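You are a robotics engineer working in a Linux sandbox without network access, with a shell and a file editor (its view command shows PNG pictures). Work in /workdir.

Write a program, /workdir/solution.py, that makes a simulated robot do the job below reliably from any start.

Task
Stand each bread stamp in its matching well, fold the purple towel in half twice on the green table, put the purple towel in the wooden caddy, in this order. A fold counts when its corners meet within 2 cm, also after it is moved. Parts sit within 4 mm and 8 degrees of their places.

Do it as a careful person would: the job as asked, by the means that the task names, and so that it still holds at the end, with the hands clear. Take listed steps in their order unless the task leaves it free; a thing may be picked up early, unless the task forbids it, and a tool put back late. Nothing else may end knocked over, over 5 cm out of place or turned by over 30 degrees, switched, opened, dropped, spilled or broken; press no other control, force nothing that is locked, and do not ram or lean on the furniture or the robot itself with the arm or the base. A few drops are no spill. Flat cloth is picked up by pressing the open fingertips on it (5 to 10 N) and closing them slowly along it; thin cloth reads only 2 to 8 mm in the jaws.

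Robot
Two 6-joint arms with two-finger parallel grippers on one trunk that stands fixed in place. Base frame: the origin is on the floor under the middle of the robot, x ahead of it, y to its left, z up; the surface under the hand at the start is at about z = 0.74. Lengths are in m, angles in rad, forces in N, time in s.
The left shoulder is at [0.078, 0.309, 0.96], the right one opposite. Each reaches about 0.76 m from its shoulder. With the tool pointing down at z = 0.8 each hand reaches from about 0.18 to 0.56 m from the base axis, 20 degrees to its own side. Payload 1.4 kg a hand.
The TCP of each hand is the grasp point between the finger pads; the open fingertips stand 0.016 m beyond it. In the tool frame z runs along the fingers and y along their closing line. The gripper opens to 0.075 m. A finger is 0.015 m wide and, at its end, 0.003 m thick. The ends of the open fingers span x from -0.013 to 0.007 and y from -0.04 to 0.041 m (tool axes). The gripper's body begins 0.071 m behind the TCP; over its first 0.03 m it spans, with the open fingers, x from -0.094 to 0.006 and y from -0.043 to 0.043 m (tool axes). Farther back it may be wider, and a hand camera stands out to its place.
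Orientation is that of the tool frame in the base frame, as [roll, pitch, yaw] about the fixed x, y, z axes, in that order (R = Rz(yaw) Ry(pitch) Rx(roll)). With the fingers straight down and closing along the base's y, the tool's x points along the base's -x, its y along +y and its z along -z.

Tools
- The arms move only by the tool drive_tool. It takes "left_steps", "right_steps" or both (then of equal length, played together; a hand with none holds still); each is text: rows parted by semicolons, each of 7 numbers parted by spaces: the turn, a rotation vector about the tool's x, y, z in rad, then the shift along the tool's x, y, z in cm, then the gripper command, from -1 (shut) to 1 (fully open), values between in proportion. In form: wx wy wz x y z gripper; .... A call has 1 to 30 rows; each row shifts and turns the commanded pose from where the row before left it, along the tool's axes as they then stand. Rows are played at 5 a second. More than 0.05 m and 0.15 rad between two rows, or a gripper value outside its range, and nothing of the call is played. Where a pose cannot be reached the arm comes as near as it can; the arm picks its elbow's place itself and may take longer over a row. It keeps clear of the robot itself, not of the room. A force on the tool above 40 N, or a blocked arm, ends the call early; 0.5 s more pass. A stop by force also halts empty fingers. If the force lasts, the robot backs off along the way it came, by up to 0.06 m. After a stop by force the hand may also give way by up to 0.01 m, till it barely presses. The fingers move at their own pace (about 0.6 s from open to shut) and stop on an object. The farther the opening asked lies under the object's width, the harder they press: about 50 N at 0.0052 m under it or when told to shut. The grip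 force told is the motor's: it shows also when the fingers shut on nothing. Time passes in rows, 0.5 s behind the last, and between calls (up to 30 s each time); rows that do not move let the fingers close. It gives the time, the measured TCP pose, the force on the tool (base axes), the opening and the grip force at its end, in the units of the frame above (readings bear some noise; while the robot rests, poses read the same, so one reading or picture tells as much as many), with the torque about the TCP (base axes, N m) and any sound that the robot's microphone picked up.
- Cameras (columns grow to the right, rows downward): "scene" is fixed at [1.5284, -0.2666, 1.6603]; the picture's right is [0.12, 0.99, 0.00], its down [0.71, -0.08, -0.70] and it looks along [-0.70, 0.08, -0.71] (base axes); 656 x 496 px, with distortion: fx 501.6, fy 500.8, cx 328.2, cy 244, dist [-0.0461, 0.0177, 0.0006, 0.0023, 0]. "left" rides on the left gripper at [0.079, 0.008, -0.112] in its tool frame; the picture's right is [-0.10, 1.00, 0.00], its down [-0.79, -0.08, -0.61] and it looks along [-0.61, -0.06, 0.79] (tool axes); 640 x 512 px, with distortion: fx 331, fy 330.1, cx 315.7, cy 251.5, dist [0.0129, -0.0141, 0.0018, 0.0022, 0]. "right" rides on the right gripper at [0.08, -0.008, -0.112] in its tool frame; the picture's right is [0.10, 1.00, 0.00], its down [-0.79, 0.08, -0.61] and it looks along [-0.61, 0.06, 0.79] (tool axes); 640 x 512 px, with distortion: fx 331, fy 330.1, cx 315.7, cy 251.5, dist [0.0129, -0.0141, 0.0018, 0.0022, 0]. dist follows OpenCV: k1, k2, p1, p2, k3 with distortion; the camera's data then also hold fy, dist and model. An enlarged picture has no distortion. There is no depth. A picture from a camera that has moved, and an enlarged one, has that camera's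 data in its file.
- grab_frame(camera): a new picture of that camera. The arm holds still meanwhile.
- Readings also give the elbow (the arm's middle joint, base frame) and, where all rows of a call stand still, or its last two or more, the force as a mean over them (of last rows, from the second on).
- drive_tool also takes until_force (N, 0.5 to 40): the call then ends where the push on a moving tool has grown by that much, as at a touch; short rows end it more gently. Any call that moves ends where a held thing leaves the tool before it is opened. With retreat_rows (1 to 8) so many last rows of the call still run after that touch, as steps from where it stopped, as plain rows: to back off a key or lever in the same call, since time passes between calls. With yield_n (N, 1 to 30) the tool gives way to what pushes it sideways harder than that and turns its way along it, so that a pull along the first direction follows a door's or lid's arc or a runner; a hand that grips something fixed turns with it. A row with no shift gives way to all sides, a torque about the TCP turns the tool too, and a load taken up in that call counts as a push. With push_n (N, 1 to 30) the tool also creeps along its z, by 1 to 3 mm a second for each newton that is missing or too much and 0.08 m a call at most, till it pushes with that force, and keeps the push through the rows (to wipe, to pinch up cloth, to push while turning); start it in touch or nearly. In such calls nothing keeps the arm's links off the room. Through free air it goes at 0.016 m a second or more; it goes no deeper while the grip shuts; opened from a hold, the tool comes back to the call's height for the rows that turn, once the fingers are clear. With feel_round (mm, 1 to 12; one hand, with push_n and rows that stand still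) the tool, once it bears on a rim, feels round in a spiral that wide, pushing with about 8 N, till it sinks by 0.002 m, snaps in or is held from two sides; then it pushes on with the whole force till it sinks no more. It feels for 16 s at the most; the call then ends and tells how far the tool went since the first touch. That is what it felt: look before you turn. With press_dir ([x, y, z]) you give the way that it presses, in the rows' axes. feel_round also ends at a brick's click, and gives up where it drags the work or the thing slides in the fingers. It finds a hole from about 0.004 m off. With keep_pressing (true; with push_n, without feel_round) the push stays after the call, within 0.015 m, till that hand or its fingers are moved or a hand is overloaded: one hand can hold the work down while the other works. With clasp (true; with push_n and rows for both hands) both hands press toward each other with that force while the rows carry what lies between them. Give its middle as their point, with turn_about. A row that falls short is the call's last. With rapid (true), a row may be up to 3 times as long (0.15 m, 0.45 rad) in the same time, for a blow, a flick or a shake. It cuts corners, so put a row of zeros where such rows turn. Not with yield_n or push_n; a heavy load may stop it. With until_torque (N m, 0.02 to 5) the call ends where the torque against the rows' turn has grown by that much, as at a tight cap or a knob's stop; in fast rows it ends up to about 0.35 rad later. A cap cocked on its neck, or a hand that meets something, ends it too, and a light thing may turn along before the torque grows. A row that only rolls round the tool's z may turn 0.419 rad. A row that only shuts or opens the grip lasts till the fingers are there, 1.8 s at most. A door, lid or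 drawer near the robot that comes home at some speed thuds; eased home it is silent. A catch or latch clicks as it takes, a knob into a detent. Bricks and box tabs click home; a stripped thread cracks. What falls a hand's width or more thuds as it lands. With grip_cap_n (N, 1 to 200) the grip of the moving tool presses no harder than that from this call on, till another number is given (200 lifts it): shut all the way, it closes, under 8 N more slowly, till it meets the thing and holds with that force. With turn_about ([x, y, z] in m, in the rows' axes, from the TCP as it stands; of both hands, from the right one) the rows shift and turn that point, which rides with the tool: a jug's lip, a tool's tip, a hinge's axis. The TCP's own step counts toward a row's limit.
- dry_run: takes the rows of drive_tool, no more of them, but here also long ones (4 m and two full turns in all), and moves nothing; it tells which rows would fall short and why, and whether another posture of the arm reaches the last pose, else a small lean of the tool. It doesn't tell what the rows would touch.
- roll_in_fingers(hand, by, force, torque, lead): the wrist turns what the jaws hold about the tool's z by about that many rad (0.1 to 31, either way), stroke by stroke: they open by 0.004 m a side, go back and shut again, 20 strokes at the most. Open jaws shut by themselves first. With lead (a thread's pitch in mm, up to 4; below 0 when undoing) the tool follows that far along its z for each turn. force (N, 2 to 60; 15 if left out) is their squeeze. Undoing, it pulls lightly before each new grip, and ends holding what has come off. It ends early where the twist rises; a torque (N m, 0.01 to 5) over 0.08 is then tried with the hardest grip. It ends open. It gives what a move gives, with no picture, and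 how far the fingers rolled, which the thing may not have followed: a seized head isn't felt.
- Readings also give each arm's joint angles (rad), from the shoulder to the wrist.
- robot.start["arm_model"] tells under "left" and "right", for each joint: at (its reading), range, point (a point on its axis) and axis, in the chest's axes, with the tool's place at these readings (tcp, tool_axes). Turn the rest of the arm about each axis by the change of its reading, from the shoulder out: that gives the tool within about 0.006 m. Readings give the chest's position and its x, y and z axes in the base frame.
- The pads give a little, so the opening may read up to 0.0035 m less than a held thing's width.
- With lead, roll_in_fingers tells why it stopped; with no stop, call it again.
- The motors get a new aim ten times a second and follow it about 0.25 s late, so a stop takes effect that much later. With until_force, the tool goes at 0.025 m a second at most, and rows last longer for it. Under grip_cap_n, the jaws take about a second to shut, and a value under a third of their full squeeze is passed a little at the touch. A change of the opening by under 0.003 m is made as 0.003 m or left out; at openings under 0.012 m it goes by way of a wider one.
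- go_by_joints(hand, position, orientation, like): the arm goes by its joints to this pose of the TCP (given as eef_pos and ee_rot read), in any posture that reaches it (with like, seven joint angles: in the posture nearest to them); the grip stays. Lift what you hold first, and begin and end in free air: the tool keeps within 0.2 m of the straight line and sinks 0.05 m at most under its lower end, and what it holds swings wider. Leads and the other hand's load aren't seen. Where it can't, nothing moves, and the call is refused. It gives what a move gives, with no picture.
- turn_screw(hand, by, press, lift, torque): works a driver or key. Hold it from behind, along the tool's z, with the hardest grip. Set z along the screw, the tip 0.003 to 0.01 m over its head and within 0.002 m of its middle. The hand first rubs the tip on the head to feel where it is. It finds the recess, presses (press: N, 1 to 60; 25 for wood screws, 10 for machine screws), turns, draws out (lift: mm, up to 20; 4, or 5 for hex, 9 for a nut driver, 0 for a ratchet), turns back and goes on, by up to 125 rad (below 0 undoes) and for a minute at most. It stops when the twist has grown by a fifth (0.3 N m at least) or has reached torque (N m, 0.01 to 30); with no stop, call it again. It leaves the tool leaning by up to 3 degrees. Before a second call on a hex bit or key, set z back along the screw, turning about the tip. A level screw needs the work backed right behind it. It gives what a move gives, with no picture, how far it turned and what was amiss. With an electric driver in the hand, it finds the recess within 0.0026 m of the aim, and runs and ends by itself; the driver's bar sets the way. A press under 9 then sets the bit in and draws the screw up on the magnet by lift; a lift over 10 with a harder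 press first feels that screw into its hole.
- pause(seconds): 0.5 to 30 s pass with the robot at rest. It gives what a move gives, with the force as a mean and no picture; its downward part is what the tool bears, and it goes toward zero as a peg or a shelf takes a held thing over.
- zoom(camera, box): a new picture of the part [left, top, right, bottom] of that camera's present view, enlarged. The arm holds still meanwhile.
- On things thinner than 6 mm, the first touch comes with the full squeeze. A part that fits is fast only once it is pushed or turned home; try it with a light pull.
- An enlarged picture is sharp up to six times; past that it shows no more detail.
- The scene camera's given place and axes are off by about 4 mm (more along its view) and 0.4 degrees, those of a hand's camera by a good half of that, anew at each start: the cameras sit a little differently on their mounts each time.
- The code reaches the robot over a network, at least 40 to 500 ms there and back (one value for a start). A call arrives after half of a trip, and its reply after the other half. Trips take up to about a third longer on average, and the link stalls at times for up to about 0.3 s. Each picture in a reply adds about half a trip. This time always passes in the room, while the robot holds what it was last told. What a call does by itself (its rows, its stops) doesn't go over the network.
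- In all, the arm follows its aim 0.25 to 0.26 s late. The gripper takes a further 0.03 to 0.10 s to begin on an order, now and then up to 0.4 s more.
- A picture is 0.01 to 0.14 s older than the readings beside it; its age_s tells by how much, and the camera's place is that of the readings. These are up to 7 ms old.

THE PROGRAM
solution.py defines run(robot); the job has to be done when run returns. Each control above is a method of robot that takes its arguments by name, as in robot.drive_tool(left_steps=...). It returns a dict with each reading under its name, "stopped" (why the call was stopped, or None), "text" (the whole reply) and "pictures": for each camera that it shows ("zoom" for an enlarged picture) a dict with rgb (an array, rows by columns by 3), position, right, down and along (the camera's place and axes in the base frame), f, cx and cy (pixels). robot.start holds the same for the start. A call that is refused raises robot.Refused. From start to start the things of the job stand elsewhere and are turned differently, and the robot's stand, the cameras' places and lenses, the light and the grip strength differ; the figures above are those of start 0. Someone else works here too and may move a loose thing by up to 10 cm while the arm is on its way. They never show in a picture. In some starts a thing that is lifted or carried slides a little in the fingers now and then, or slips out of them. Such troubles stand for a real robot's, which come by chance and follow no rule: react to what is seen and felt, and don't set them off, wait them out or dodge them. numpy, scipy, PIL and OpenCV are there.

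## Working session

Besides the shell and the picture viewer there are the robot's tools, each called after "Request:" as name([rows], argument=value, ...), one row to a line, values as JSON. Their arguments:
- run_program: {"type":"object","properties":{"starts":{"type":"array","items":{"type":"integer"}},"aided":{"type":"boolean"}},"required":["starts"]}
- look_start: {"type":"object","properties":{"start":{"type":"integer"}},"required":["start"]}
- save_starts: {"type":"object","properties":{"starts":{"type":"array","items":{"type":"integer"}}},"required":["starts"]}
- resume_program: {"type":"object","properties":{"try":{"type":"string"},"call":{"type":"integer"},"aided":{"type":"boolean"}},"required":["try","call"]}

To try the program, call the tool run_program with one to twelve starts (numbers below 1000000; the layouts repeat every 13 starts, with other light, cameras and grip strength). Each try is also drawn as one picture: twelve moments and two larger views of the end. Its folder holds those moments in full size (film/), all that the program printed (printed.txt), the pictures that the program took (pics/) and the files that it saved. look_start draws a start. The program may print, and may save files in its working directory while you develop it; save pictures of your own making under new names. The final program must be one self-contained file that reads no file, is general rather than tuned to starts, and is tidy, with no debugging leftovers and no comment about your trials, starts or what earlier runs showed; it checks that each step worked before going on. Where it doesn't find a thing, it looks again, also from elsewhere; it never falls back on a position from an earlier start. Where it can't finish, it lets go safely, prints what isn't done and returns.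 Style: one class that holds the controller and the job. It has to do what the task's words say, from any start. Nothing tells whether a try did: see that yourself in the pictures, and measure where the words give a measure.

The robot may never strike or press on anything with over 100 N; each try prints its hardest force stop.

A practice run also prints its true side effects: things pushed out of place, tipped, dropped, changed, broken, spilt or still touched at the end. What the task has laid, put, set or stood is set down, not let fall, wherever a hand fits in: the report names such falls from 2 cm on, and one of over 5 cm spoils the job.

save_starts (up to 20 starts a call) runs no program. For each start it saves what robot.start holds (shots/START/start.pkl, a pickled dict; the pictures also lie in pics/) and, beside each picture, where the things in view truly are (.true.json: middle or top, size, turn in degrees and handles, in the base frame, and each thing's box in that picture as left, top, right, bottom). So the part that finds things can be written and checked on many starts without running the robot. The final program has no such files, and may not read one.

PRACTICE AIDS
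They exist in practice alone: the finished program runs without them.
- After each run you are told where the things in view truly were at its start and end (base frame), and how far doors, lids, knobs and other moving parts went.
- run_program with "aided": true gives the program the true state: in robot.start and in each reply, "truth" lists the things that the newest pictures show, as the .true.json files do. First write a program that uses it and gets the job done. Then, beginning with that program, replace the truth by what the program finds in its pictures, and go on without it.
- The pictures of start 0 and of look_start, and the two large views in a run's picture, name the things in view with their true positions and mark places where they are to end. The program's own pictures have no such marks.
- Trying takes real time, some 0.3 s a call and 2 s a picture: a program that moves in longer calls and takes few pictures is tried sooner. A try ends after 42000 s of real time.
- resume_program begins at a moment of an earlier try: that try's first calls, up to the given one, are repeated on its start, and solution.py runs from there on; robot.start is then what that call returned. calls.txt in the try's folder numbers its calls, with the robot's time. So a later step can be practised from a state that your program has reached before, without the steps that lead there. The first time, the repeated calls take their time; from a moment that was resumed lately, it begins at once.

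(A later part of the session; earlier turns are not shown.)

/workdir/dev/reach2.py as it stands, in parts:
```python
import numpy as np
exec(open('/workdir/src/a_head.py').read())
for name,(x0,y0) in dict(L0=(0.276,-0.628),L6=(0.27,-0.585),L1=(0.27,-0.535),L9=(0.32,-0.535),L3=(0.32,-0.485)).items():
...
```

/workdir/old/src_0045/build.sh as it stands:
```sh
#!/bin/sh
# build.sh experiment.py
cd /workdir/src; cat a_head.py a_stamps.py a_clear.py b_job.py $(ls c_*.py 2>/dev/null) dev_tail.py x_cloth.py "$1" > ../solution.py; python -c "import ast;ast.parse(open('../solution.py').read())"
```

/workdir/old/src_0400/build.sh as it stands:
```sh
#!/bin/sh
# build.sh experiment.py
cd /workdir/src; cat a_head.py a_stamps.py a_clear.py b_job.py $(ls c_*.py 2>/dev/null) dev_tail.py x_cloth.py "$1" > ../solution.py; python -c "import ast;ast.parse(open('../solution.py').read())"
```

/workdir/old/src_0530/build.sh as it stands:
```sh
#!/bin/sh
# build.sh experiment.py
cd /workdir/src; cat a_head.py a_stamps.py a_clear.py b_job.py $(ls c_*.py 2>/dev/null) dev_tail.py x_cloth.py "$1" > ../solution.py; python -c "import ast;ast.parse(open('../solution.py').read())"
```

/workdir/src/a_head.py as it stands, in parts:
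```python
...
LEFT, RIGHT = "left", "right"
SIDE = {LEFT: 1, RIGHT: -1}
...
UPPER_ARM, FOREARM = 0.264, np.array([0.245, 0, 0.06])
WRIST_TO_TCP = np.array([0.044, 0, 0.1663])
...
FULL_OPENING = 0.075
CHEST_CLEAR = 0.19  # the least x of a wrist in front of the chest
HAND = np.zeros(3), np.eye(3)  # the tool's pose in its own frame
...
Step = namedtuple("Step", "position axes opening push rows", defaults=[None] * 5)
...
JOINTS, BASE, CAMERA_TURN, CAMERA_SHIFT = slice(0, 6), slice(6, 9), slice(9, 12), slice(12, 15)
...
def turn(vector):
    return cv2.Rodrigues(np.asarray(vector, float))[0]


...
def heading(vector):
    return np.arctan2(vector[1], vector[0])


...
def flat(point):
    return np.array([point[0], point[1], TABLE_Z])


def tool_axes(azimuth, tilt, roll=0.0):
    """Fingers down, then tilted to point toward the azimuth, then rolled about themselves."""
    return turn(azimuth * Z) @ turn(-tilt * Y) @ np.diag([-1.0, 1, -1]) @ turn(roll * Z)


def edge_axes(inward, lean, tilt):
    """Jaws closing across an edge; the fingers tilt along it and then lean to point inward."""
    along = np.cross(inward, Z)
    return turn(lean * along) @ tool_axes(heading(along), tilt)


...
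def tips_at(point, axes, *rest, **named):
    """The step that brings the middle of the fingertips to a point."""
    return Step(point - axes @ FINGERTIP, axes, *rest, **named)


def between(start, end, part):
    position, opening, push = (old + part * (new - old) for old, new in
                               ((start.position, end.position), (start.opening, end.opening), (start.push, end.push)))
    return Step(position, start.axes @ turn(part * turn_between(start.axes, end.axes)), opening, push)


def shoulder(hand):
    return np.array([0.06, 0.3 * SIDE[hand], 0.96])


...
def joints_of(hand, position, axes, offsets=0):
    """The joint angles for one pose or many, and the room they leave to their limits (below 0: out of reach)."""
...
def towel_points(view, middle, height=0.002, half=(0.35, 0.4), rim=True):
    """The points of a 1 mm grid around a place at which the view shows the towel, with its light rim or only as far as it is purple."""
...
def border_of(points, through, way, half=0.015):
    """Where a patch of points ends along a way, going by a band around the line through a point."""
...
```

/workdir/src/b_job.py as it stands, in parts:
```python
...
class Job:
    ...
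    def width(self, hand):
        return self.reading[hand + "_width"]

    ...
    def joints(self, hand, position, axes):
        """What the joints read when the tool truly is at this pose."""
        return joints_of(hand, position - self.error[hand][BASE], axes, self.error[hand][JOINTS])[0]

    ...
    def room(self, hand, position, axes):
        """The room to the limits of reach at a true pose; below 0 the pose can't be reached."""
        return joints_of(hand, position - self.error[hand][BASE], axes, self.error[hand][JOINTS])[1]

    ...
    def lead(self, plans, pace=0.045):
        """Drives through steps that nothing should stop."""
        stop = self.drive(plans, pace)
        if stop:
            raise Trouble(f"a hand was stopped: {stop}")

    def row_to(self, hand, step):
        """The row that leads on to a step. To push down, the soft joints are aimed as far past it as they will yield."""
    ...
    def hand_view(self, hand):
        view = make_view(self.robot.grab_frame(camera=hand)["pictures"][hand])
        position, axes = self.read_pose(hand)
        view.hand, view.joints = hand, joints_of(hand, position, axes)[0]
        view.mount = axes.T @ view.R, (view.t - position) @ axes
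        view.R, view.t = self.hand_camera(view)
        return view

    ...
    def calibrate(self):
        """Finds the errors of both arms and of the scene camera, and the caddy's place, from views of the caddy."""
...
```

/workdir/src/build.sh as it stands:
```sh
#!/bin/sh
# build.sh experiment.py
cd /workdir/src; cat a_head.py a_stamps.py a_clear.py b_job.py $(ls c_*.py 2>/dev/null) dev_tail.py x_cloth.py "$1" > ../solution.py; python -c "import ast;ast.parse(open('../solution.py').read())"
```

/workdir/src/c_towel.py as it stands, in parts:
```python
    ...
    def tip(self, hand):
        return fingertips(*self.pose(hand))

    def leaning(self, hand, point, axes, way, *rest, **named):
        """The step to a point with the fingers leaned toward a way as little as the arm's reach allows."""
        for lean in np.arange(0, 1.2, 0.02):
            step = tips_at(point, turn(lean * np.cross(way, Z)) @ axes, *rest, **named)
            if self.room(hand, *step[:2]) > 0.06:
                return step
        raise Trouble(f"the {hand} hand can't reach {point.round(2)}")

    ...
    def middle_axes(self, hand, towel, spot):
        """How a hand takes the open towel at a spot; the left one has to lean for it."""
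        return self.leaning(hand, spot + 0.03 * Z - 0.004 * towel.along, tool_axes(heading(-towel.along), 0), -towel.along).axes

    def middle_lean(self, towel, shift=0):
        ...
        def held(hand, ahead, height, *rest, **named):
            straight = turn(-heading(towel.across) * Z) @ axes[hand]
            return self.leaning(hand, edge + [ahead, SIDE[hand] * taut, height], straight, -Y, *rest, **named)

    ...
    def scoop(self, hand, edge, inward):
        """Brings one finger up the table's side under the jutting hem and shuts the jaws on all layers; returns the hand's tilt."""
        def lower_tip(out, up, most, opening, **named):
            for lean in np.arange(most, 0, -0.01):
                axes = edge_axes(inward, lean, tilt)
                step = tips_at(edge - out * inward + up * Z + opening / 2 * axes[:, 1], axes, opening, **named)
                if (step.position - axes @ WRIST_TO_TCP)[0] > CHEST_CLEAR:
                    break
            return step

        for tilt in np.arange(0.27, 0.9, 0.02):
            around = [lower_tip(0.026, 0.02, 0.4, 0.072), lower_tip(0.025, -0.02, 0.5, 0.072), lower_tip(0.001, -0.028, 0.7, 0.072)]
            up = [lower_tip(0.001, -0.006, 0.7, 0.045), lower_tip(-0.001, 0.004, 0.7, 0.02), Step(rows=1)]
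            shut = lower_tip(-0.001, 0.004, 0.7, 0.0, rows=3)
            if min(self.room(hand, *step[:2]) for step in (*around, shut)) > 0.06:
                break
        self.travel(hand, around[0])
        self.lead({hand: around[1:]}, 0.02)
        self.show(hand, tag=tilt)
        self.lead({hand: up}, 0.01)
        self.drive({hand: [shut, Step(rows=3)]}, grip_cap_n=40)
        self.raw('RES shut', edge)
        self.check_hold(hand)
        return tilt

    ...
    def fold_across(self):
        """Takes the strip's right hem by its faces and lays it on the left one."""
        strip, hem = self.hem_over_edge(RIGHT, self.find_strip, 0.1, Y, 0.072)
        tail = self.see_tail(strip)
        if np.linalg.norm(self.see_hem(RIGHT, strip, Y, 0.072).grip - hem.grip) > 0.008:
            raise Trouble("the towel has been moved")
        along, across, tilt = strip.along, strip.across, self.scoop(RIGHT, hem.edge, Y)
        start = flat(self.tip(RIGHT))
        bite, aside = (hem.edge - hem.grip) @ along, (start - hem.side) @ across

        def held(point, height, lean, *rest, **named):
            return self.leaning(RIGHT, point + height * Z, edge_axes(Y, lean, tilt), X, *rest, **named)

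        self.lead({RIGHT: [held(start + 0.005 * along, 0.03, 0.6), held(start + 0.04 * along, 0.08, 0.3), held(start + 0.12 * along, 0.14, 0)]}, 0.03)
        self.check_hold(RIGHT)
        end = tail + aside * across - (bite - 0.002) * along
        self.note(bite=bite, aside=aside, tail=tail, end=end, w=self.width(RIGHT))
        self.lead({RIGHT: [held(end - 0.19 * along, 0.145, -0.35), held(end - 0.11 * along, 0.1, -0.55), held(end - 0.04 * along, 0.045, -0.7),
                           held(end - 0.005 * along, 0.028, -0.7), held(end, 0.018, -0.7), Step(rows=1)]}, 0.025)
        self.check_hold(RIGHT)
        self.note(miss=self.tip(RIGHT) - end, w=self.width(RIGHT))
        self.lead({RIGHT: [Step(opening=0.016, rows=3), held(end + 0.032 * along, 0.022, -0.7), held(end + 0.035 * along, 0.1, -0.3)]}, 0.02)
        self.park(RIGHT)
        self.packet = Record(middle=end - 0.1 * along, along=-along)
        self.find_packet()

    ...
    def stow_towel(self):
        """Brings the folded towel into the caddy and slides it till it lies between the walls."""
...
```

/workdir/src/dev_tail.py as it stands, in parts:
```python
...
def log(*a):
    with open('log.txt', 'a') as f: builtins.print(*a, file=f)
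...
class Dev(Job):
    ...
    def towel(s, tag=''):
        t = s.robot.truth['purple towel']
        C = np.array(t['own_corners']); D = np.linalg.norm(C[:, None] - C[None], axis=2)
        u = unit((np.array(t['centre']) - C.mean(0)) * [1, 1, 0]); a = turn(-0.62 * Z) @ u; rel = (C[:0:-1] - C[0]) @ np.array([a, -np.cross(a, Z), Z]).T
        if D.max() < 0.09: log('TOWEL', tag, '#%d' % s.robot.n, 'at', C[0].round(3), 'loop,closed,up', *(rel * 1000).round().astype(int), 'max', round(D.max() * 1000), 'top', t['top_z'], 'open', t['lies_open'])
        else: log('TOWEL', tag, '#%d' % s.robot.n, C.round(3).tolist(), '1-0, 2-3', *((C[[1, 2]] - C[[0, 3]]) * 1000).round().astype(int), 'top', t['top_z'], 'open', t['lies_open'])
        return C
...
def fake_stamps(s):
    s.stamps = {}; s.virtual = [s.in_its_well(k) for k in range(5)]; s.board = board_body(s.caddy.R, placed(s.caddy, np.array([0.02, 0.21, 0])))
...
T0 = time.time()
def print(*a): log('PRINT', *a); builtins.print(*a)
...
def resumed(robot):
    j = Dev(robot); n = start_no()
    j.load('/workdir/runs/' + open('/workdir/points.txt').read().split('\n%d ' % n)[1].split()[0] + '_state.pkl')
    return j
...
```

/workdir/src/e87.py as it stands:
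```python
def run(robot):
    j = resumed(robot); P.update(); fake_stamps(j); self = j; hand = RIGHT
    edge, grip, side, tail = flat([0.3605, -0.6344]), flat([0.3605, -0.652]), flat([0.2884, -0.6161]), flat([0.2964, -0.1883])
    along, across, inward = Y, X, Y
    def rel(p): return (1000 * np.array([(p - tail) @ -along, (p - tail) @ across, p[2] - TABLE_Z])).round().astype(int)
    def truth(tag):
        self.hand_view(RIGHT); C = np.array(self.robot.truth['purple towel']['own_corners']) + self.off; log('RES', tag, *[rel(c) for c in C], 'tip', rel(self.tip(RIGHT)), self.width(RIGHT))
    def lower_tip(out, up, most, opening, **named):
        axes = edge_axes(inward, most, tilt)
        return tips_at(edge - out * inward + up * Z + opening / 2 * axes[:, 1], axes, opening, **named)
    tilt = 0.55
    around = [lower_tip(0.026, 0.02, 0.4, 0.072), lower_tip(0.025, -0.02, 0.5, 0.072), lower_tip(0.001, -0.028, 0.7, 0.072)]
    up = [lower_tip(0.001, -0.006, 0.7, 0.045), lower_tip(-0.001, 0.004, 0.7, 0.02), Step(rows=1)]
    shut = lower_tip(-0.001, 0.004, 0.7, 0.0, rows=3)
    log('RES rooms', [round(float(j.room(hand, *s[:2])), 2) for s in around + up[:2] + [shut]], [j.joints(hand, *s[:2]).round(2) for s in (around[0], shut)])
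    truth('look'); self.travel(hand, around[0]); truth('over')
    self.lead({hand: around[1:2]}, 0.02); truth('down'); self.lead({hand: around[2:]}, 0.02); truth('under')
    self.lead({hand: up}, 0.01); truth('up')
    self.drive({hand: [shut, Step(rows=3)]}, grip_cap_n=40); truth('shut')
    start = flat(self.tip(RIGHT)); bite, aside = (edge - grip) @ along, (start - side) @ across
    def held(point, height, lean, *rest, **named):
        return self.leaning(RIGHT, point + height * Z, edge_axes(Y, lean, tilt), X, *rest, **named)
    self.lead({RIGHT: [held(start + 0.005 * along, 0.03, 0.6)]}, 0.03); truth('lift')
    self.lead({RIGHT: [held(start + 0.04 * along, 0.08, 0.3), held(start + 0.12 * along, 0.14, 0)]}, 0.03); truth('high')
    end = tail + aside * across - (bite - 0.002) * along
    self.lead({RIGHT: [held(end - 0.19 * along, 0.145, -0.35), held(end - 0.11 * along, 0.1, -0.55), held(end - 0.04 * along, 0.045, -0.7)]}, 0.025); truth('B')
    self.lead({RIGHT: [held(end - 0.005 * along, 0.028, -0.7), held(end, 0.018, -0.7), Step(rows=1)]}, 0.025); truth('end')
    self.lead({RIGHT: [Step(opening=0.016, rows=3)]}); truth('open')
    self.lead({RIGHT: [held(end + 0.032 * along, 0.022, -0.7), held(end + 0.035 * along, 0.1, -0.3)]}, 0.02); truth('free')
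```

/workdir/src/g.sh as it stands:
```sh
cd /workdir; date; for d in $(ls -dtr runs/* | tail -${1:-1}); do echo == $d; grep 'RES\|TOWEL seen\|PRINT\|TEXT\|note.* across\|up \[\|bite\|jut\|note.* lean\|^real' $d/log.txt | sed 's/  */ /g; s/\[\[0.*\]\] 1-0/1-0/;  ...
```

```bash
cd /workdir && grep RES runs/153_start1001/log.txt | sed 's/  */ /g; s/RES -0.195//' | cut -c1-190 | sed 's/Dry run.*nothing moved//' 
```

```text
 0.3 0.025 0.15 room 0.45 [ 146 59 1078] [ 225 -162 984] [ 235 -190 917] every row is in reach
 0.3 0.025 0.25 room 0.54 [ 136 60 1087] [ 206 -159 983] [ 215 -190 917] every row is in reach
 0.3 0.025 0.35 room 0.61 [ 127 61 1092] [ 187 -157 981] [ 196 -190 915] every row is in reach
 0.3 0.025 0.45 room 0.68 [ 117 61 1096] [ 169 -155 976] [ 178 -190 911] every row is in reach
 0.3 0.025 0.55 room 0.74 [ 109 60 1098] [ 152 -153 969] [ 159 -190 905] left hand would fall short: row 1 (row 1: the arm would meet the robot's body; short by 0.025 m and 0.105 rad; no cle
 0.3 0.025 0.7 room 0.81 [ 96 57 1097] [ 127 -150 956] [ 133 -190 894] left hand would fall short: row 1 (row 1: the arm would meet the robot's body; short by 0.03 m and 0.244 rad; no clear 
 0.3 0.001 0.15 room 0.37 [ 159 57 1065] [ 248 -162 976] [ 259 -190 909] every row is in reach
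 0.3 0.001 0.25 room 0.47 [ 149 58 1075] [ 229 -159 975] [ 240 -190 909] every row is in reach
 0.3 0.001 0.35 room 0.55 [ 139 59 1082] [ 210 -157 972] [ 221 -190 907] every row is in reach
 0.3 0.001 0.45 room 0.63 [ 130 59 1087] [ 192 -155 967] [ 202 -190 903] every row is in reach
 0.3 0.001 0.55 room 0.70 [ 121 58 1090] [ 174 -152 961] [ 184 -190 898] every row is in reach
 0.3 0.001 0.7 room 0.78 [ 109 55 1090] [ 149 -149 947] [ 157 -190 886] left hand would fall short: row 1 (row 1: the arm would meet the robot's body; short by 0.008 m and 0.052 rad; no clea
 0.45 0.025 0.15 room 0.81 [ 145 76 1107] [ 221 -125 976] [ 235 -162 913] every row is in reach
 0.45 0.025 0.25 room 0.90 [ 135 77 1113] [ 203 -123 975] [ 217 -162 913] every row is in reach
 0.45 0.025 0.35 room 0.97 [ 126 77 1117] [ 185 -120 972] [ 198 -162 912] every row is in reach
 0.45 0.025 0.45 room 1.04 [ 118 77 1119] [ 168 -118 967] [ 179 -162 908] left hand would fall short: row 1 (row 1: the arm would meet the robot's body; short by 0.018 m and 0.087 rad; no cl
 0.45 0.025 0.55 room 1.10 [ 110 75 1119] [ 151 -116 960] [ 162 -162 903] left hand would fall short: row 1 (row 1: the arm would meet the robot's body; short by 0.026 m and 0.192 rad; no cl
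 0.45 0.025 0.7 room 0.98 [ 98 71 1117] [ 128 -113 946] [ 136 -162 891] left hand would fall short: row 1 (row 1: the arm would meet the robot's body; short by 0.029 m and 0.297 rad; no clea
 0.45 0.001 0.15 room 0.72 [ 158 74 1096] [ 244 -126 968] [ 260 -162 905] every row is in reach
 0.45 0.001 0.25 room 0.82 [ 148 75 1103] [ 226 -123 967] [ 241 -162 905] every row is in reach
 0.45 0.001 0.35 room 0.91 [ 139 75 1108] [ 208 -121 963] [ 222 -162 904] every row is in reach
 0.45 0.001 0.45 room 0.98 [ 130 74 1111] [ 190 -118 958] [ 204 -162 900] every row is in reach
 0.45 0.001 0.55 room 1.06 [ 122 72 1112] [ 173 -116 951] [ 186 -162 895] every row is in reach
 0.45 0.001 0.7 room 1.02 [ 110 68 1110] [ 149 -112 937] [ 160 -161 884] left hand would fall short: row 1 (row 1: the arm would meet the robot's body; short by 0.012 m and 0.105 rad; no cle
 0.6 0.025 0.15 room 1.15 [ 146 89 1123] [219 -91 963] [ 236 -135 906] every row is in reach
 0.6 0.025 0.25 room 1.17 [ 137 90 1128] [202 -88 961] [ 219 -135 906] every row is in reach
 0.6 0.025 0.35 room 1.18 [ 128 89 1130] [185 -86 958] [ 201 -135 905] every row is in reach
 0.6 0.025 0.45 room 1.19 [ 120 88 1132] [169 -84 953] [ 183 -135 901] left hand would fall short: row 1 (row 1: the arm would meet the robot's body; short by 0.023 m and 0.209 rad; no clear
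 0.6 0.025 0.55 room 1.18 [ 112 85 1131] [153 -81 946] [ 166 -134 896] left hand would fall short: row 1 (row 1: the arm would meet the robot's body; short by 0.028 m and 0.297 rad; no clear
 0.6 0.025 0.7 room 1.08 [ 101 80 1127] [131 -78 932] [ 141 -134 886] left hand would fall short: row 1 (row 1: the arm would meet the robot's body; short by 0.028 m and 0.401 rad; no clear 
 0.6 0.001 0.15 room 1.05 [ 159 87 1113] [241 -92 955] [ 261 -135 898] every row is in reach
 0.6 0.001 0.25 room 1.12 [ 150 87 1118] [224 -89 953] [ 243 -135 898] every row is in reach
 0.6 0.001 0.35 room 1.14 [ 141 86 1122] [207 -86 950] [ 225 -135 897] every row is in reach
 0.6 0.001 0.45 room 1.15 [ 133 85 1123] [190 -84 945] [ 207 -134 893] every row is in reach
 0.6 0.001 0.55 room 1.15 [ 125 82 1123] [174 -81 938] [ 190 -134 888] every row is in reach
 0.6 0.001 0.7 room 1.06 [ 114 76 1120] [152 -78 924] [ 166 -134 878] left hand would fall short: row 1 (row 1: the arm would meet the robot's body; short by 0.027 m and 0.279 rad; no clear 
 0.75 0.025 0.15 room 1.18 [ 148 97 1131] [216 -59 944] [ 238 -109 894] every row is in reach
 0.75 0.025 0.25 room 1.14 [ 140 97 1134] [201 -57 943] [ 221 -109 895] every row is in reach
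 0.75 0.025 0.35 room 1.07 [ 132 95 1136] [185 -54 940] [ 205 -109 894] every row is in reach
 0.75 0.025 0.45 room 1.00 [ 125 93 1136] [171 -52 935] [ 188 -109 891] left hand would fall short: row 1 (row 1: the arm would meet the robot's body; short by 0.027 m and 0.349 rad; no clea
 0.75 0.025 0.55 room 0.93 [ 118 90 1135] [156 -50 928] [ 172 -109 886] left hand would fall short: row 1 (row 1: the arm would meet the robot's body; short by 0.028 m and 0.419 rad; no clea
 0.75 0.025 0.7 room 0.82 [ 107 83 1130] [136 -46 915] [ 149 -108 877] left hand would fall short: row 1 (row 1: the arm would meet the robot's body; short by 0.028 m and 0.506 rad; no clear
 0.75 0.001 0.15 room 1.13 [ 162 94 1121] [238 -60 937] [ 262 -109 886] every row is in reach
 0.75 0.001 0.25 room 1.15 [ 154 94 1125] [222 -58 935] [ 246 -109 887] every row is in reach
 0.75 0.001 0.35 room 1.08 [ 146 92 1127] [207 -55 932] [ 229 -109 886] every row is in reach
 0.75 0.001 0.45 room 1.00 [ 138 90 1128] [192 -53 927] [ 213 -109 883] every row is in reach
 0.75 0.001 0.55 room 0.93 [ 131 87 1127] [177 -50 920] [ 196 -108 878] every row is in reach
 0.75 0.001 0.7 room 0.80 [ 121 80 1122] [156 -47 907] [ 173 -108 869] left hand would fall short: row 1 (row 1: the arm would meet the robot's body; short by 0.031 m and 0.419 rad; no clear
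 0.9 0.025 0.15 room 0.92 [ 154 99 1130] [214 -30 921] [240 -85 879] every row is in reach
 0.9 0.025 0.25 room 0.86 [ 147 98 1132] [201 -28 920] [225 -85 880] every row is in reach
 0.9 0.025 0.35 room 0.80 [ 140 96 1133] [187 -26 917] [210 -85 879] every row is in reach
 0.9 0.025 0.45 room 0.74 [ 133 93 1133] [174 -24 913] [195 -85 877] left hand would fall short: row 1 (row 1: the arm would meet the robot's body; short by 0.028 m and 0.471 rad; no clear p
 0.9 0.025 0.55 room 0.67 [ 126 89 1131] [161 -22 907] [180 -85 873] left hand would fall short: row 1 (row 1: the arm would meet the robot's body; short by 0.029 m and 0.541 rad; no clear p
 0.9 0.025 0.7 room 0.56 [ 117 81 1125] [143 -19 895] [159 -85 865] left hand would fall short: row 1 (row 1: the arm would meet the robot's body; short by 0.029 m and 0.628 rad; no clear po
 0.9 0.001 0.15 room 0.94 [ 168 97 1120] [236 -32 914] [265 -85 871] every row is in reach
 0.9 0.001 0.25 room 0.88 [ 161 95 1123] [222 -29 912] [249 -85 872] every row is in reach
 0.9 0.001 0.35 room 0.82 [ 154 93 1124] [208 -27 910] [234 -85 871] every row is in reach
 0.9 0.001 0.45 room 0.75 [ 147 90 1124] [195 -25 905] [219 -85 869] every row is in reach
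 0.9 0.001 0.55 room 0.67 [ 140 87 1123] [181 -23 899] [205 -85 865] every row is in reach
 0.9 0.001 0.7 room 0.56 [ 131 79 1117] [163 -20 887] [184 -84 857] left hand would fall short: row 1 (row 1: the arm would meet the robot's body; short by 0.035 m and 0.559 rad; no clear po
```

```bash
cd /workdir && cat > src/e89.py <<'EOF'
def elbow_of(hand, q):
    side = SIDE[hand]; A = turn(-side * q[0] * Z); p = shoulder(hand) + A @ (0.02 * X); out = []
    for angle, link in ((q[1], UPPER_ARM * Z), (q[2] - np.pi / 2, FOREARM), (q[3], 0.074 * X)):
        A = A @ turn(angle * Y); p = p + A @ link; out.append(p)
    return np.array(out)
def dry2(j, plans):
    aim, goal = dict(j.aim), dict(j.goal)
    k = {h + '_steps': ';'.join(j.row_to(h, s) for s in plans[h]) for h in plans}
    j.aim, j.goal = aim, goal
    return j.robot.dry_run(**k)
def run(robot):
    j = resumed(robot); fake_stamps(j); hand = LEFT; inward = X
    log('RES now', j.goal[hand].position, j.goal[hand].axes[:, 2], j.joints(hand, *j.goal[hand][:2]), j.error[hand][:9])
    def lower_tip(edge, out, up, lean, tilt, opening):
        axes = edge_axes(inward, lean, tilt)
        return tips_at(edge - out * inward + up * Z + opening / 2 * axes[:, 1], axes, opening, 0.0)
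    for y in (-0.195,):
        edge = flat([0.2714, y])
        for tilt in (0.27, 0.35, 0.45):
            for out, up in ((0.025, -0.02),):
                for lean in (0.28, 0.32, 0.36, 0.38, 0.4, 0.42, 0.45):
                    s = lower_tip(edge, out, up, lean, tilt, 0.072); q = j.joints(hand, *s[:2])
                    r = [dry2(j, {hand: rows})['text'][:20] for rows in ([s], [s._replace(opening=0.0)], [between(j.goal[hand], s, 0.5), s])]
                    log('RES', y, tilt, out, lean, 'room %.2f' % j.room(hand, *s[:2]), *(elbow_of(hand, q) * 1000).round().astype(int), (s.position - s.axes @ WRIST_TO_TCP)[0].round(3), r)
EOF
sh src/build.sh e89.py
```

```text
(no output)
```

Request:
resume_program(try="142_start1001", call=86, aided=true)

```text
start 1001: the program ran to its end; ended at 185 s after 63 calls; force stops 0; side effects: none; picture: runs/154_start1001/film.png
truly, at the start (base frame, m): wooden caddy middle [0.476, 0.097, 0.755], turned 89.0 degrees; smallest bread stamp middle [0.487, 0.3, 0.796], turned 90.0 degrees; small bread stamp middle [0.647, 0.314, 0.796], turned 8.0 degrees; medium bread stamp middle [0.314, 0.441, 0.757], turned -160.0 degrees; large bread stamp middle [0.426, 0.3, 0.796], turned 90.0 degrees; largest bread stamp middle [0.559, 0.333, 0.796], turned -11.0 degrees; purple towel middle [0.459, -0.414, 0.74], its own corners [[0.664, -0.215, 0.741], [0.353, -0.155, 0.742], [0.262, -0.606, 0.741], [0.573, -0.655, 0.715]], 100% lying open; green table top [0.67, -0.03, 0.74], turned 90.0 degrees; wooden caddy top [0.476, 0.061, 0.748], turned 89.0 degrees; stamp board middle [0.49, 0.3, 0.745], turned 90.0 degrees
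truly, at the end (base frame, m): wooden caddy middle [0.476, 0.097, 0.755], turned 89.0 degrees; smallest bread stamp middle [0.487, 0.3, 0.796], turned 90.0 degrees; small bread stamp middle [0.647, 0.314, 0.796], turned 8.0 degrees; medium bread stamp middle [0.314, 0.441, 0.757], turned -160.0 degrees; large bread stamp middle [0.426, 0.3, 0.796], turned 90.0 degrees; largest bread stamp middle [0.559, 0.333, 0.796], turned -11.0 degrees; purple towel middle [0.376, -0.152, 0.745], its own corners [[0.278, -0.235, 0.741], [0.286, -0.244, 0.743], [0.261, -0.228, 0.737], [0.266, -0.23, 0.745]], 27% lying open; green table top [0.67, -0.03, 0.74], turned 90.0 degrees; wooden caddy top [0.476, 0.061, 0.748], turned 89.0 degrees
```

```bash
cd /workdir && grep RES runs/154_start1001/log.txt | sed 's/  */ /g; s/RES -0.195//' | cut -c1-190
```

```text
RES now [ 0.2729 -0.188 0.7875] [ 0.3753 -0.2667 -0.8877] [ 1.3223 0.9925 1.161 0.5256 1.8925 -0.3422] [ 0.0002 -0.0017 0.0004 0.0875 -0.0188 -0.0193 0.0216 0.0041 -0.0055]
 0.27 0.025 0.28 room 0.49 [ 134 56 1082] [ 201 -166 984] [ 210 -196 917] 0.229 ['every row is in reac', 'every row is in reac', 'every row is in reac']
 0.27 0.025 0.32 room 0.52 [ 130 57 1084] [ 193 -165 983] [ 202 -196 916] 0.222 ['every row is in reac', 'every row is in reac', 'every row is in reac']
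 0.27 0.025 0.36 room 0.55 [ 126 57 1086] [ 186 -164 981] [ 194 -196 915] 0.214 ['every row is in reac', 'every row is in reac', 'every row is in reac']
 0.27 0.025 0.38 room 0.56 [ 124 57 1087] [ 182 -164 980] [ 191 -196 914] 0.211 ['every row is in reac', 'every row is in reac', 'every row is in reac']
 0.27 0.025 0.4 room 0.57 [ 122 57 1088] [ 179 -164 980] [ 187 -196 913] 0.207 ['every row is in reac', 'every row is in reac', 'every row is in reac']
 0.27 0.025 0.42 room 0.59 [ 120 57 1089] [ 175 -163 979] [ 183 -196 913] 0.203 ['every row is in reac', 'every row is in reac', 'every row is in reac']
 0.27 0.025 0.45 room 0.60 [ 118 57 1090] [ 170 -163 977] [ 177 -196 911] 0.198 ['every row is in reac', 'every row is in reac', 'every row is in reac']
 0.35 0.025 0.28 room 0.68 [ 133 66 1099] [ 199 -146 980] [ 210 -181 916] 0.23 ['every row is in reac', 'every row is in reac', 'every row is in reac']
 0.35 0.025 0.32 room 0.71 [ 129 67 1101] [ 192 -145 979] [ 202 -181 915] 0.222 ['every row is in reac', 'every row is in reac', 'every row is in reac']
 0.35 0.025 0.36 room 0.74 [ 125 67 1102] [ 185 -145 978] [ 195 -181 914] 0.215 ['every row is in reac', 'every row is in reac', 'every row is in reac']
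 0.35 0.025 0.38 room 0.76 [ 124 67 1103] [ 181 -144 977] [ 191 -181 913] 0.211 ['every row is in reac', 'every row is in reac', 'every row is in reac']
 0.35 0.025 0.4 room 0.77 [ 122 67 1104] [ 178 -144 976] [ 187 -181 913] 0.207 ['every row is in reac', 'every row is in reac', 'every row is in reac']
 0.35 0.025 0.42 room 0.78 [ 120 67 1104] [ 174 -143 975] [ 184 -181 912] 0.204 ['every row is in reac', 'every row is in reac', 'every row is in reac']
 0.35 0.025 0.45 room 0.80 [ 117 66 1105] [ 169 -143 973] [ 178 -181 911] 0.198 ['left hand would fall', 'left hand would fall', 'left hand would fall']
 0.45 0.025 0.28 room 0.92 [ 133 77 1114] [ 198 -122 974] [ 211 -162 913] 0.231 ['every row is in reac', 'every row is in reac', 'every row is in reac']
 0.45 0.025 0.32 room 0.95 [ 129 77 1116] [ 191 -121 973] [ 203 -162 912] 0.223 ['every row is in reac', 'every row is in reac', 'every row is in reac']
 0.45 0.025 0.36 room 0.98 [ 126 77 1117] [ 184 -120 971] [ 196 -162 911] 0.216 ['every row is in reac', 'every row is in reac', 'every row is in reac']
 0.45 0.025 0.38 room 1.00 [ 124 77 1118] [ 180 -120 970] [ 192 -162 911] 0.212 ['every row is in reac', 'every row is in reac', 'every row is in reac']
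 0.45 0.025 0.4 room 1.01 [ 122 77 1118] [ 177 -119 969] [ 189 -162 910] 0.209 ['every row is in reac', 'every row is in reac', 'every row is in reac']
 0.45 0.025 0.42 room 1.02 [ 120 77 1118] [ 173 -119 968] [ 185 -162 909] 0.205 ['left hand would fall', 'left hand would fall', 'left hand would fall']
 0.45 0.025 0.45 room 1.04 [ 118 77 1119] [ 168 -118 967] [ 179 -162 908] 0.2 ['left hand would fall', 'left hand would fall', 'left hand would fall']
```

```bash
cd /workdir && grep -h "^CAL off" runs/1[2-4]*/log.txt | sed 's/.*chi//' | sed 's/  */ /g' | cut -c1-90 | sort -u | tail -14; grep -h "^0\.[0-9]* #.* l t" runs/1[3-4]*/log.txt | cut -c1-100 | tail
```

```text
 0.25 83 [ 1 0 2 18 -20 21 4 4 -1 -3 2 0 1 2 0] [ 0 0 0 -23 -19 -33 -4 -3 0 -1 0 0 1 0 5]
 0.3 83 [ 2 0 0 -13 -8 -5 -2 2 0 0 3 2 0 -1 3] [ 0 0 0 -20 12 -8 -6 2 -1 -2 -1 1 -1 -1 0]
 0.34 83 [ 0 -1 2 -22 18 83 -2 1 0 0 2 1 2 2 -1] [ 1 1 1 -13 53 13 -5 8 -2 -2 1 1 1 4 2]
 0.4 83 [ 0 -1 2 -21 18 81 -2 2 0 0 2 1 2 2 -1] [ 1 1 1 -14 54 14 -5 7 -2 -2 1 1 1 5 2]
 0.41 83 [ 3 -1 2 11 6 27 2 2 -1 -1 2 1 -2 -2 -1] [ -1 1 3 28 -14 -24 9 -2 -2 0 -1 1 1 -1 
 0.42 83 [ -1 -1 1 87 -19 -21 22 4 -5 -2 -1 1 0 -1 -3] [-1 -1 1 32 12 30 7 -1 -2 -3 -1 -1 
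 0.47 83 [ 3 -1 2 11 6 30 2 2 -1 -1 2 1 -2 -2 -1] [ -1 1 3 28 -14 -25 9 -2 -2 0 -1 1 1 -1 
 0.48 83 [ 2 -2 -1 7 -13 32 0 5 -1 -2 1 2 1 0 1] [ 1 2 0 -21 -13 -31 -4 -1 -2 -2 -1 0 -1 0
 0.49 83 [ 0 -2 0 88 -19 -19 22 4 -6 -2 -1 1 1 -1 -3] [ 0 1 2 31 12 30 7 -2 -2 -3 -1 -2 1 
 0.63 83 [ -2 -2 1 37 -21 61 9 6 -2 -1 2 3 0 1 0] [ -1 1 1 -14 14 46 -4 -1 -1 -2 1 2 1 0 -
 0.65 83 [ 0 -1 0 32 -12 -25 10 1 -2 -1 1 2 1 -1 -1] [ -1 3 1 -29 31 -13 -8 5 -1 0 2 2 2 -
0.27 #194 l t 327.8 [ 0.2871 -0.1465  0.7485] err [-2.2 -1.5  3.9] [-0.2  0.9  0.2] dq [  1.  -9. -1
0.27 #96 l t 195.8 [ 0.2852 -0.0859  0.749 ] err [-3.5 -2.3  4.6] [-0.3  0.9 -0.5] dq [  4. -17.  -1
0.27 #89 l t 190.4 [ 0.3388 -0.0914  0.7462] err [-0.4 -0.8 -0.2] [-0.1  0.5  0. ] dq [-1.  0. -6. 1
0.27 #87 l t 159.5 [ 0.336  -0.085   0.7511] err [-1.4 -2.   4.7] [-0.6  0.4 -0. ] dq [  1. -15.   2
```

```bash
cd /workdir && grep RES runs/143_start1001/log.txt | sed 's/  */ /g' | cut -c1-190; grep -h "^0\.[0-9]* #.* r t" runs/1[3-4]*/log.txt | sed 's/  */ /g'| cut -c1-170 | tail -12; grep -n "note #5[0-9]\|note #4[0-9]" runs/142_start1001/log.txt | sed 's/  */ /g' | cut -c1-150
```

```text
RES rooms [0.64, 0.54, 0.29, 0.19, 0.13, 0.06] [array([-1.04, 0.93, 1.32, 0.89, 0.89, -0.96]), array([-1.09, 1.43, 0.57, 1.47, 0.76, -1.07])]
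RES look [-5 8 1] [ 3 -2 3] [460 3 1] [454 2 0] tip [410 34 137] 0.0746
RES over [-5 8 1] [ 3 -2 3] [460 3 1] [454 2 0] tip [436 63 38] 0.0746
RES down [-5 8 1] [ 3 -2 3] [460 3 1] [454 2 0] tip [438 64 1] 0.0746
RES under [-5 8 1] [ 3 -2 3] [460 3 1] [454 2 0] tip [420 64 -1] 0.0746
RES up [-5 8 1] [ 3 -2 3] [459 4 5] [454 3 1] tip [438 66 11] 0.0227
RES shut [5 7 1] [11 -2 4] [466 9 23] [465 8 10] tip [446 67 15] 0.0026
RES lift [6 6 1] [13 -3 4] [461 8 41] [461 7 28] tip [442 69 32] 0.0026
RES high [6 7 1] [13 -3 4] [335 6 159] [356 13 148] tip [323 66 137] 0.0026
RES B [6 6 1] [13 -3 4] [34 16 59] [45 13 59] tip [55 78 47] 0.0026
RES end [5 6 1] [12 -3 4] [-6 13 28] [ 7 11 34] tip [16 75 19] 0.0026
RES open [5 6 1] [12 -3 3] [-12 12 13] [-5 10 11] tip [15 74 18] 0.0155
RES free [5 6 1] [12 -3 3] [-14 13 1] [-6 10 5] tip [-21 78 100] 0.0155
0.3700000000000001 #163 r t 265.8 [ 0.3624 -0.5653 0.7472] err [2.5 0.3 1.4] [-0.4 0. 0.3] dq [ 7. -2. -5. 0. 4. 4.] F [-5.1, 8.2, 1.9] w 0.0718 0.1
0.27 #57 r t 114.9 [ 0.3481 -0.5133 0.7488] err [ 0.4 -2.8 2.5] [-1. -0.1 -0.2] dq [ -1. -15. 8. -12. 9. 7.] F [-2.3, 4.2, 1.4] w 0.072 0.0
0.27 #57 r t 104.1 [ 0.4023 -0.461 0.747 ] err [-0.9 -1.9 0.7] [-0.8 -0.3 -0.1] dq [ -3. -13. 16. -16. 8. 0.] F [-1.9, 1.8, 1.5] w 0.0719 0.5
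0.27 #61 r t 126.3 [ 0.4074 -0.4624 0.7483] err [ 0.6 -0.3 2. ] [-0.4 -0.3 0.1] dq [ 1. -9. 5. -4. 2. 0.] F [1.3, -2.8, 0.0] w 0.0722 0.1
0.27 #59 r t 115.5 [ 0.3473 -0.5128 0.7488] err [-0.2 -2.9 2.5] [-1. 0.1 0.1] dq [ -1. -12. 3. -5. 13. 4.] F [-1.9, 2.4, 0.6] w 0.0719 0.1
0.27 #67 r t 120.7 [ 0.362 -0.5156 0.7465] err [-1.4 -1.2 0.1] [-0.4 0.1 -0.3] dq [-3. -7. 10. -9. 5. 4.] F [-3.1, 7.0, 2.0] w 0.072 0.0
0.27 #59 r t 104.1 [ 0.3561 -0.5142 0.7481] err [ 1.9 -2.6 1.7] [-1.1 -0.3 -0.3] dq [ 1. -14. 9. -18. 7. 11.] F [-2.2, 3.9, 1.0] w 0.0721 0.0
0.5500000000000003 #58 r t 110.4 [ 0.3497 -0.6158 0.7459] err [ 0.1 -0.1 1.5] [-0.5 0.4 -0.3] dq [ 2. -17. 23. -20. 7. 14.] F [-2.9, 5.5, 1.5] w 0.0746 0.1
0.27 #67 r t 133.2 [ 0.3584 -0.5159 0.7466] err [ 1.5 -1.4 0.2] [-0.4 -0. -0.2] dq [ 1. -1. -3. -5. 2. 8.] F [3.6, -4.2, -1.6] w 0.0746 0.1
0.27 #59 r t 120.2 [ 0.3981 -0.5144 0.7483] err [-0.1 -2.1 1.9] [-0.6 -0.3 -0.3] dq [ -3. -15. 17. -16. 2. 5.] F [-4.6, 5.6, 1.4] w 0.072 0.1
0.27 #58 r t 101.0 [ 0.4068 -0.5119 0.7476] err [ 0.3 -0.9 1.2] [-0.9 -0.1 0.2] dq [ 2. -15. 17. -16. 10. 4.] F [3.1, -3.2, -1.7] w 0.0717 0.1
23: note #43 rough [ 0.3643 -0.5517 0.74 ] side [ 0.2833 -0.5129 0.74 ] hem [ 0.3558 -0.5477 0.74 ] edge [ 0.3558 -0.6344 0.74 ]
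24: note #43 length 0.465 breadth 0.1531 angle -0.0144 short 0.1042 aside -0.0039
25: note #43 slide [ 0. 0. -1.] jaws [1. 0. 0.] shift [ 0.0056 -0.1043 0. ] angle -0.0144
26: note #43 routes 1 lack -0.006
27: note #46 lack 0.0049
28: note #47 lack -0.0013
29: note #48 routes 1 lack -0.006
31: note #52 rough [ 0.3664 -0.656 0.74 ] side [ 0.2884 -0.6161 0.74 ] hem [ 0.3605 -0.652 0.74 ] edge [ 0.3605 -0.6344 0.74 ]
32: note #52 length 0.465 breadth 0.1531 angle -0.0012 short -0.0001 aside -0.0018
33: note #56 rough [ 0.3664 -0.656 0.74 ] side [ 0.2884 -0.6161 0.74 ] hem [ 0.3605 -0.651 0.74 ] edge [ 0.3605 -0.6331 0.74 ]
34: note #56 routes 1 lack -0.006
```

```bash
cd /workdir && cat > /tmp/r.py <<'EOF'
exec(open('/workdir/src/a_head.py').read())
np.set_printoptions(precision=2, suppress=True, linewidth=150)
for edge in (flat([0.36,-0.634]), flat([0.36,-0.584])):
  for lean in (0.7,0.6,0.5):
    out=[]
    for tilt in np.arange(0.27,0.9,0.08):
        axes=edge_axes(Y,lean,tilt); s=tips_at(edge+0.001*Y+0.004*Z,axes); q,r=joints_of(RIGHT,s.position,axes); out.append((round(float(r),2),round(float(q[2]),2),round(float(q[3]),2)))
    print(edge[1],lean,out)
EOF
python /tmp/r.py; sh src/g.sh 1 >/dev/null; for d in runs/14[0-2]_start10* runs/13[5-9]_start10*; do echo $d $(grep -h "TOWEL seen" $d/log.txt | grep loop | sed -n '1p;$p' | sed 's/.*up //; s/top.*//; s/  */ /g'); done
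```

```text
-0.634 0.7 [(-0.36, 0.24, 1.79), (-0.25, 0.24, 1.76), (-0.19, 0.24, 1.72), (-0.15, 0.24, 1.68), (0.1, 0.63, 1.43), (0.22, 0.83, 1.28), (0.35, 0.98, 1.14), (0.49, 1.12, 1.01)]
-0.634 0.6 [(-0.18, 0.24, 1.71), (-0.14, 0.24, 1.67), (0.06, 0.56, 1.47), (0.18, 0.77, 1.32), (0.3, 0.93, 1.19), (0.43, 1.06, 1.07), (0.56, 1.18, 0.95), (0.55, 1.29, 0.83)]
-0.634 0.5 [(0.02, 0.48, 1.51), (0.15, 0.73, 1.34), (0.27, 0.89, 1.22), (0.39, 1.02, 1.11), (0.51, 1.14, 1.0), (0.64, 1.24, 0.89), (0.66, 1.34, 0.78), (0.59, 1.43, 0.66)]
-0.584 0.7 [(-0.05, 0.58, 1.58), (0.09, 0.79, 1.44), (0.21, 0.94, 1.32), (0.33, 1.07, 1.2), (0.44, 1.19, 1.09), (0.55, 1.3, 0.98), (0.56, 1.4, 0.86), (0.51, 1.51, 0.73)]
-0.584 0.6 [(0.18, 0.89, 1.35), (0.29, 1.02, 1.24), (0.4, 1.14, 1.13), (0.5, 1.25, 1.03), (0.61, 1.35, 0.92), (0.67, 1.45, 0.81), (0.61, 1.54, 0.7), (0.55, 1.63, 0.57)]
-0.584 0.5 [(0.36, 1.09, 1.17), (0.46, 1.21, 1.07), (0.56, 1.31, 0.97), (0.66, 1.4, 0.87), (0.76, 1.49, 0.77), (0.72, 1.58, 0.66), (0.66, 1.66, 0.55), (0.6, 1.74, 0.42)]
runs/140_start1001
runs/140_start1004 [13 -8 6] [ 2 -6 2] [ 5 -9 1] max 17 [13 -8 6] [ 2 -6 2] [ 5 -9 1] max 17
runs/140_start1005 [ 6 -8 5] [-3 -5 1] [ 7 -8 1] max 11 [ 6 -8 5] [-3 -5 1] [ 7 -8 1] max 11
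runs/140_start1008
runs/140_start1009 [10 -9 5] [-1 -7 1] [ 8 -11 1] max 14 [10 -9 5] [-1 -7 1] [ 8 -11 1] max 14
runs/141_start1001
runs/142_start1001 [-11 6 4] [-18 8 0] [ 8 -10 2] max 31 [-12 6 4] [-17 8 -4] [ 8 -9 2] max 30
runs/142_start1008 [ 9 -1 6] [-2 7 1] [10 -9 3] max 20 [ 10 -11 4] [ 3 -3 3] [ 10 -13 2] max 17
runs/142_start1010 [11 -8 5] [-1 -4 2] [ 7 -10 1] max 15 [ 14 -11 4] [ 1 -6 2] [ 5 -10 1] max 18
runs/142_start1011 [ 8 -3 6] [0 1 3] [ 6 -8 2] max 11 [ 8 -5 5] [ 1 -1 3] [ 3 -8 2] max 11
runs/135_start1003
runs/135_start1005
runs/135_start1006
runs/135_start1007
runs/137_start1007
runs/138_start1007
runs/139_start1005 [3 7 6] [-7 11 0] [ 9 -7 3] max 24 [3 7 6] [-7 11 0] [ 9 -7 3] max 24
runs/139_start1006 [5 4 5] [-5 5 2] [ 7 -8 3] max 17 [5 4 5] [-5 5 2] [ 7 -8 3] max 17
```

```bash
cd /workdir && python - <<'EOF'
import re
p='src/c_towel.py'; s=open(p).read()
s=s.replace('''        """How a hand takes the open towel at a spot; the left one has to lean for it."""
        return self.leaning(hand, spot + 0.03 * Z - 0.004 * towel.along, tool_axes(heading(-towel.along), 0), -towel.along).axes
''','''        """How a hand takes the open towel at a spot; the left one has to lean for it. Jaws set askew make the halves hang true."""
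        way = turn(0.2 * Z) @ -towel.along
        return self.leaning(hand, spot + 0.03 * Z - 0.004 * towel.along, tool_axes(heading(way), 0), way).axes
''')
s=s.replace('''                if (step.position - axes @ WRIST_TO_TCP)[0] > CHEST_CLEAR:
''','''                if (step.position - axes @ WRIST_TO_TCP - self.error[hand][BASE])[0] > CHEST_CLEAR:
''')
s=s.replace("for step in (*around, shut)) > 0.06:","for step in (*around, shut)) > 0.2:")
s=s.replace('''        self.note(bite=bite, aside=aside, tail=tail, end=end, w=self.width(RIGHT))
        self.lead({RIGHT: [held(end - 0.19 * along, 0.145, -0.35), held(end - 0.11 * along, 0.1, -0.55), held(end - 0.04 * along, 0.045, -0.7),
                           held(end - 0.005 * along, 0.028, -0.7), held(end, 0.018, -0.7), Step(rows=1)]}, 0.025)
''','''        self.lead({RIGHT: [held(end - 0.19 * along, 0.145, -0.35), held(end - 0.11 * along, 0.1, -0.55), held(end - 0.04 * along, 0.045, -0.7)]}, 0.025)
        with suppress(Trouble):  # the scoop can have drawn the strip along
            drawn = (border_of(towel_points(self.hand_view(RIGHT), tail), tail + 0.03 * across, along) - tail) @ along
            end = end + np.clip(drawn, -0.025, 0.025) * along
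            self.note(bite=bite, aside=aside, tail=tail, drawn=drawn, w=self.width(RIGHT))
            self.raw('RES B', tail)
        self.lead({RIGHT: [held(end - 0.005 * along, 0.028, -0.7), held(end, 0.018, -0.7), Step(rows=1)]}, 0.025)
''')
open(p,'w').write(s)
p='src/a_head.py'; s=open(p).read()
s=s.replace("CHEST_CLEAR = 0.19  # the least x of a wrist in front of the chest","CHEST_CLEAR = 0.188  # the least x of a wrist in front of the chest")
open(p,'w').write(s)
EOF
sed -i 's#^1001 .*#1001 142_start1001/081#' points.txt
cat > src/e89.py <<'EOF'
def run(robot):
    j = resumed(robot); fake_stamps(j); j.verbose = 1
    j.stow_towel(); log('real', time.time() - T0)
EOF
sh src/build.sh e89.py
```

```text
(no output)
```

Request:
resume_program(try="142_start1001", call=81, aided=true)

```text
start 1001: the program ran to its end; ended at 202 s after 20 calls; force stops 0; side effects: none; picture: runs/155_start1001/film.png
truly, at the start (base frame, m): wooden caddy middle [0.476, 0.097, 0.755], turned 89.0 degrees; smallest bread stamp middle [0.487, 0.3, 0.796], turned 90.0 degrees; small bread stamp middle [0.647, 0.314, 0.796], turned 8.0 degrees; medium bread stamp middle [0.314, 0.441, 0.757], turned -160.0 degrees; large bread stamp middle [0.426, 0.3, 0.796], turned 90.0 degrees; largest bread stamp middle [0.559, 0.333, 0.796], turned -11.0 degrees; purple towel middle [0.459, -0.414, 0.74], its own corners [[0.664, -0.215, 0.741], [0.353, -0.155, 0.742], [0.262, -0.606, 0.741], [0.573, -0.655, 0.715]], 100% lying open; green table top [0.67, -0.03, 0.74], turned 90.0 degrees; wooden caddy top [0.476, 0.061, 0.748], turned 89.0 degrees; stamp board middle [0.49, 0.3, 0.745], turned 90.0 degrees
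truly, at the end (base frame, m): wooden caddy middle [0.476, 0.097, 0.755], turned 89.0 degrees; smallest bread stamp middle [0.487, 0.3, 0.796], turned 90.0 degrees; small bread stamp middle [0.647, 0.314, 0.796], turned 8.0 degrees; medium bread stamp middle [0.314, 0.441, 0.757], turned -160.0 degrees; large bread stamp middle [0.426, 0.3, 0.796], turned 90.0 degrees; largest bread stamp middle [0.559, 0.333, 0.796], turned -11.0 degrees; purple towel middle [0.484, 0.053, 0.756], its own corners [[0.376, 0.0, 0.749], [0.382, -0.016, 0.749], [0.361, -0.001, 0.759], [0.364, -0.005, 0.76]], 26% lying open; green table top [0.67, -0.03, 0.74], turned 90.0 degrees; wooden caddy top [0.476, 0.061, 0.748], turned 89.0 degrees; stamp board middle [0.49, 0.3, 0.745], turned 90.0 degrees
truly, parts that move: noodle machine crank turns from 0 (shut) to 360 (open) degrees: -0 at the start, -0 to -0 on the way, -0 at the end
```

```bash
cd /workdir && sh src/g.sh 1; grep "^0\.[0-9]* #" runs/155*/log.txt
```

```text
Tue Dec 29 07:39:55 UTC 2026
== runs/155_start1001
 #1 at [ 0.278 -0.235 0.741] loop,closed,up [-12 6 4] [-17 8 -4] [ 8 -9 2] max 30 top 0.773 open 0.27
RES shut #10 tip [ 275. -202. 755.] [ 257 -231 749] [ 267 -243 751] [ 266 -230 784] [ 267 -232 784] top 0.785 w 0.0037
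RES over #13 tip [ 587. 8. 1022.] [ 561 -20 1021] [ 566 -30 1010] [ 564 -23 1045] [ 566 -25 1047] top 1.047 w 0.0035
RES low #15 tip [448. 77. 829.] [426 49 823] [428 42 818] [428 47 854] [429 45 855] top 0.856 w 0.0035
RES down #17 tip [401. 23. 771.] [379 1 757] [387 -15 761] [381 -6 795] [383 -8 797] top 0.798 w 0.0035
 #20 at [0.376 0. 0.749] loop,closed,up [-11 -7 11] [-15 -3 10] [ 8 -15 0] max 28 top 0.775 open 0.26
#20 length 0.2407 breadth 0.161 miss [ 0.0001 -0.0046 -0. ] angle 0.0356 jut [-0.0147 -0.0067]
real 649.4417135715485
0.27 #7 l t 175.0 [ 0.2924 -0.1912  0.7466] err [-1.3 -2.4  4.5] [-0.4  0.9 -0.2] dq [ -1.  -7. -11.  16. -17.   2.] F [2.1, -8.0, -2.0] w 0.072 0.2
```

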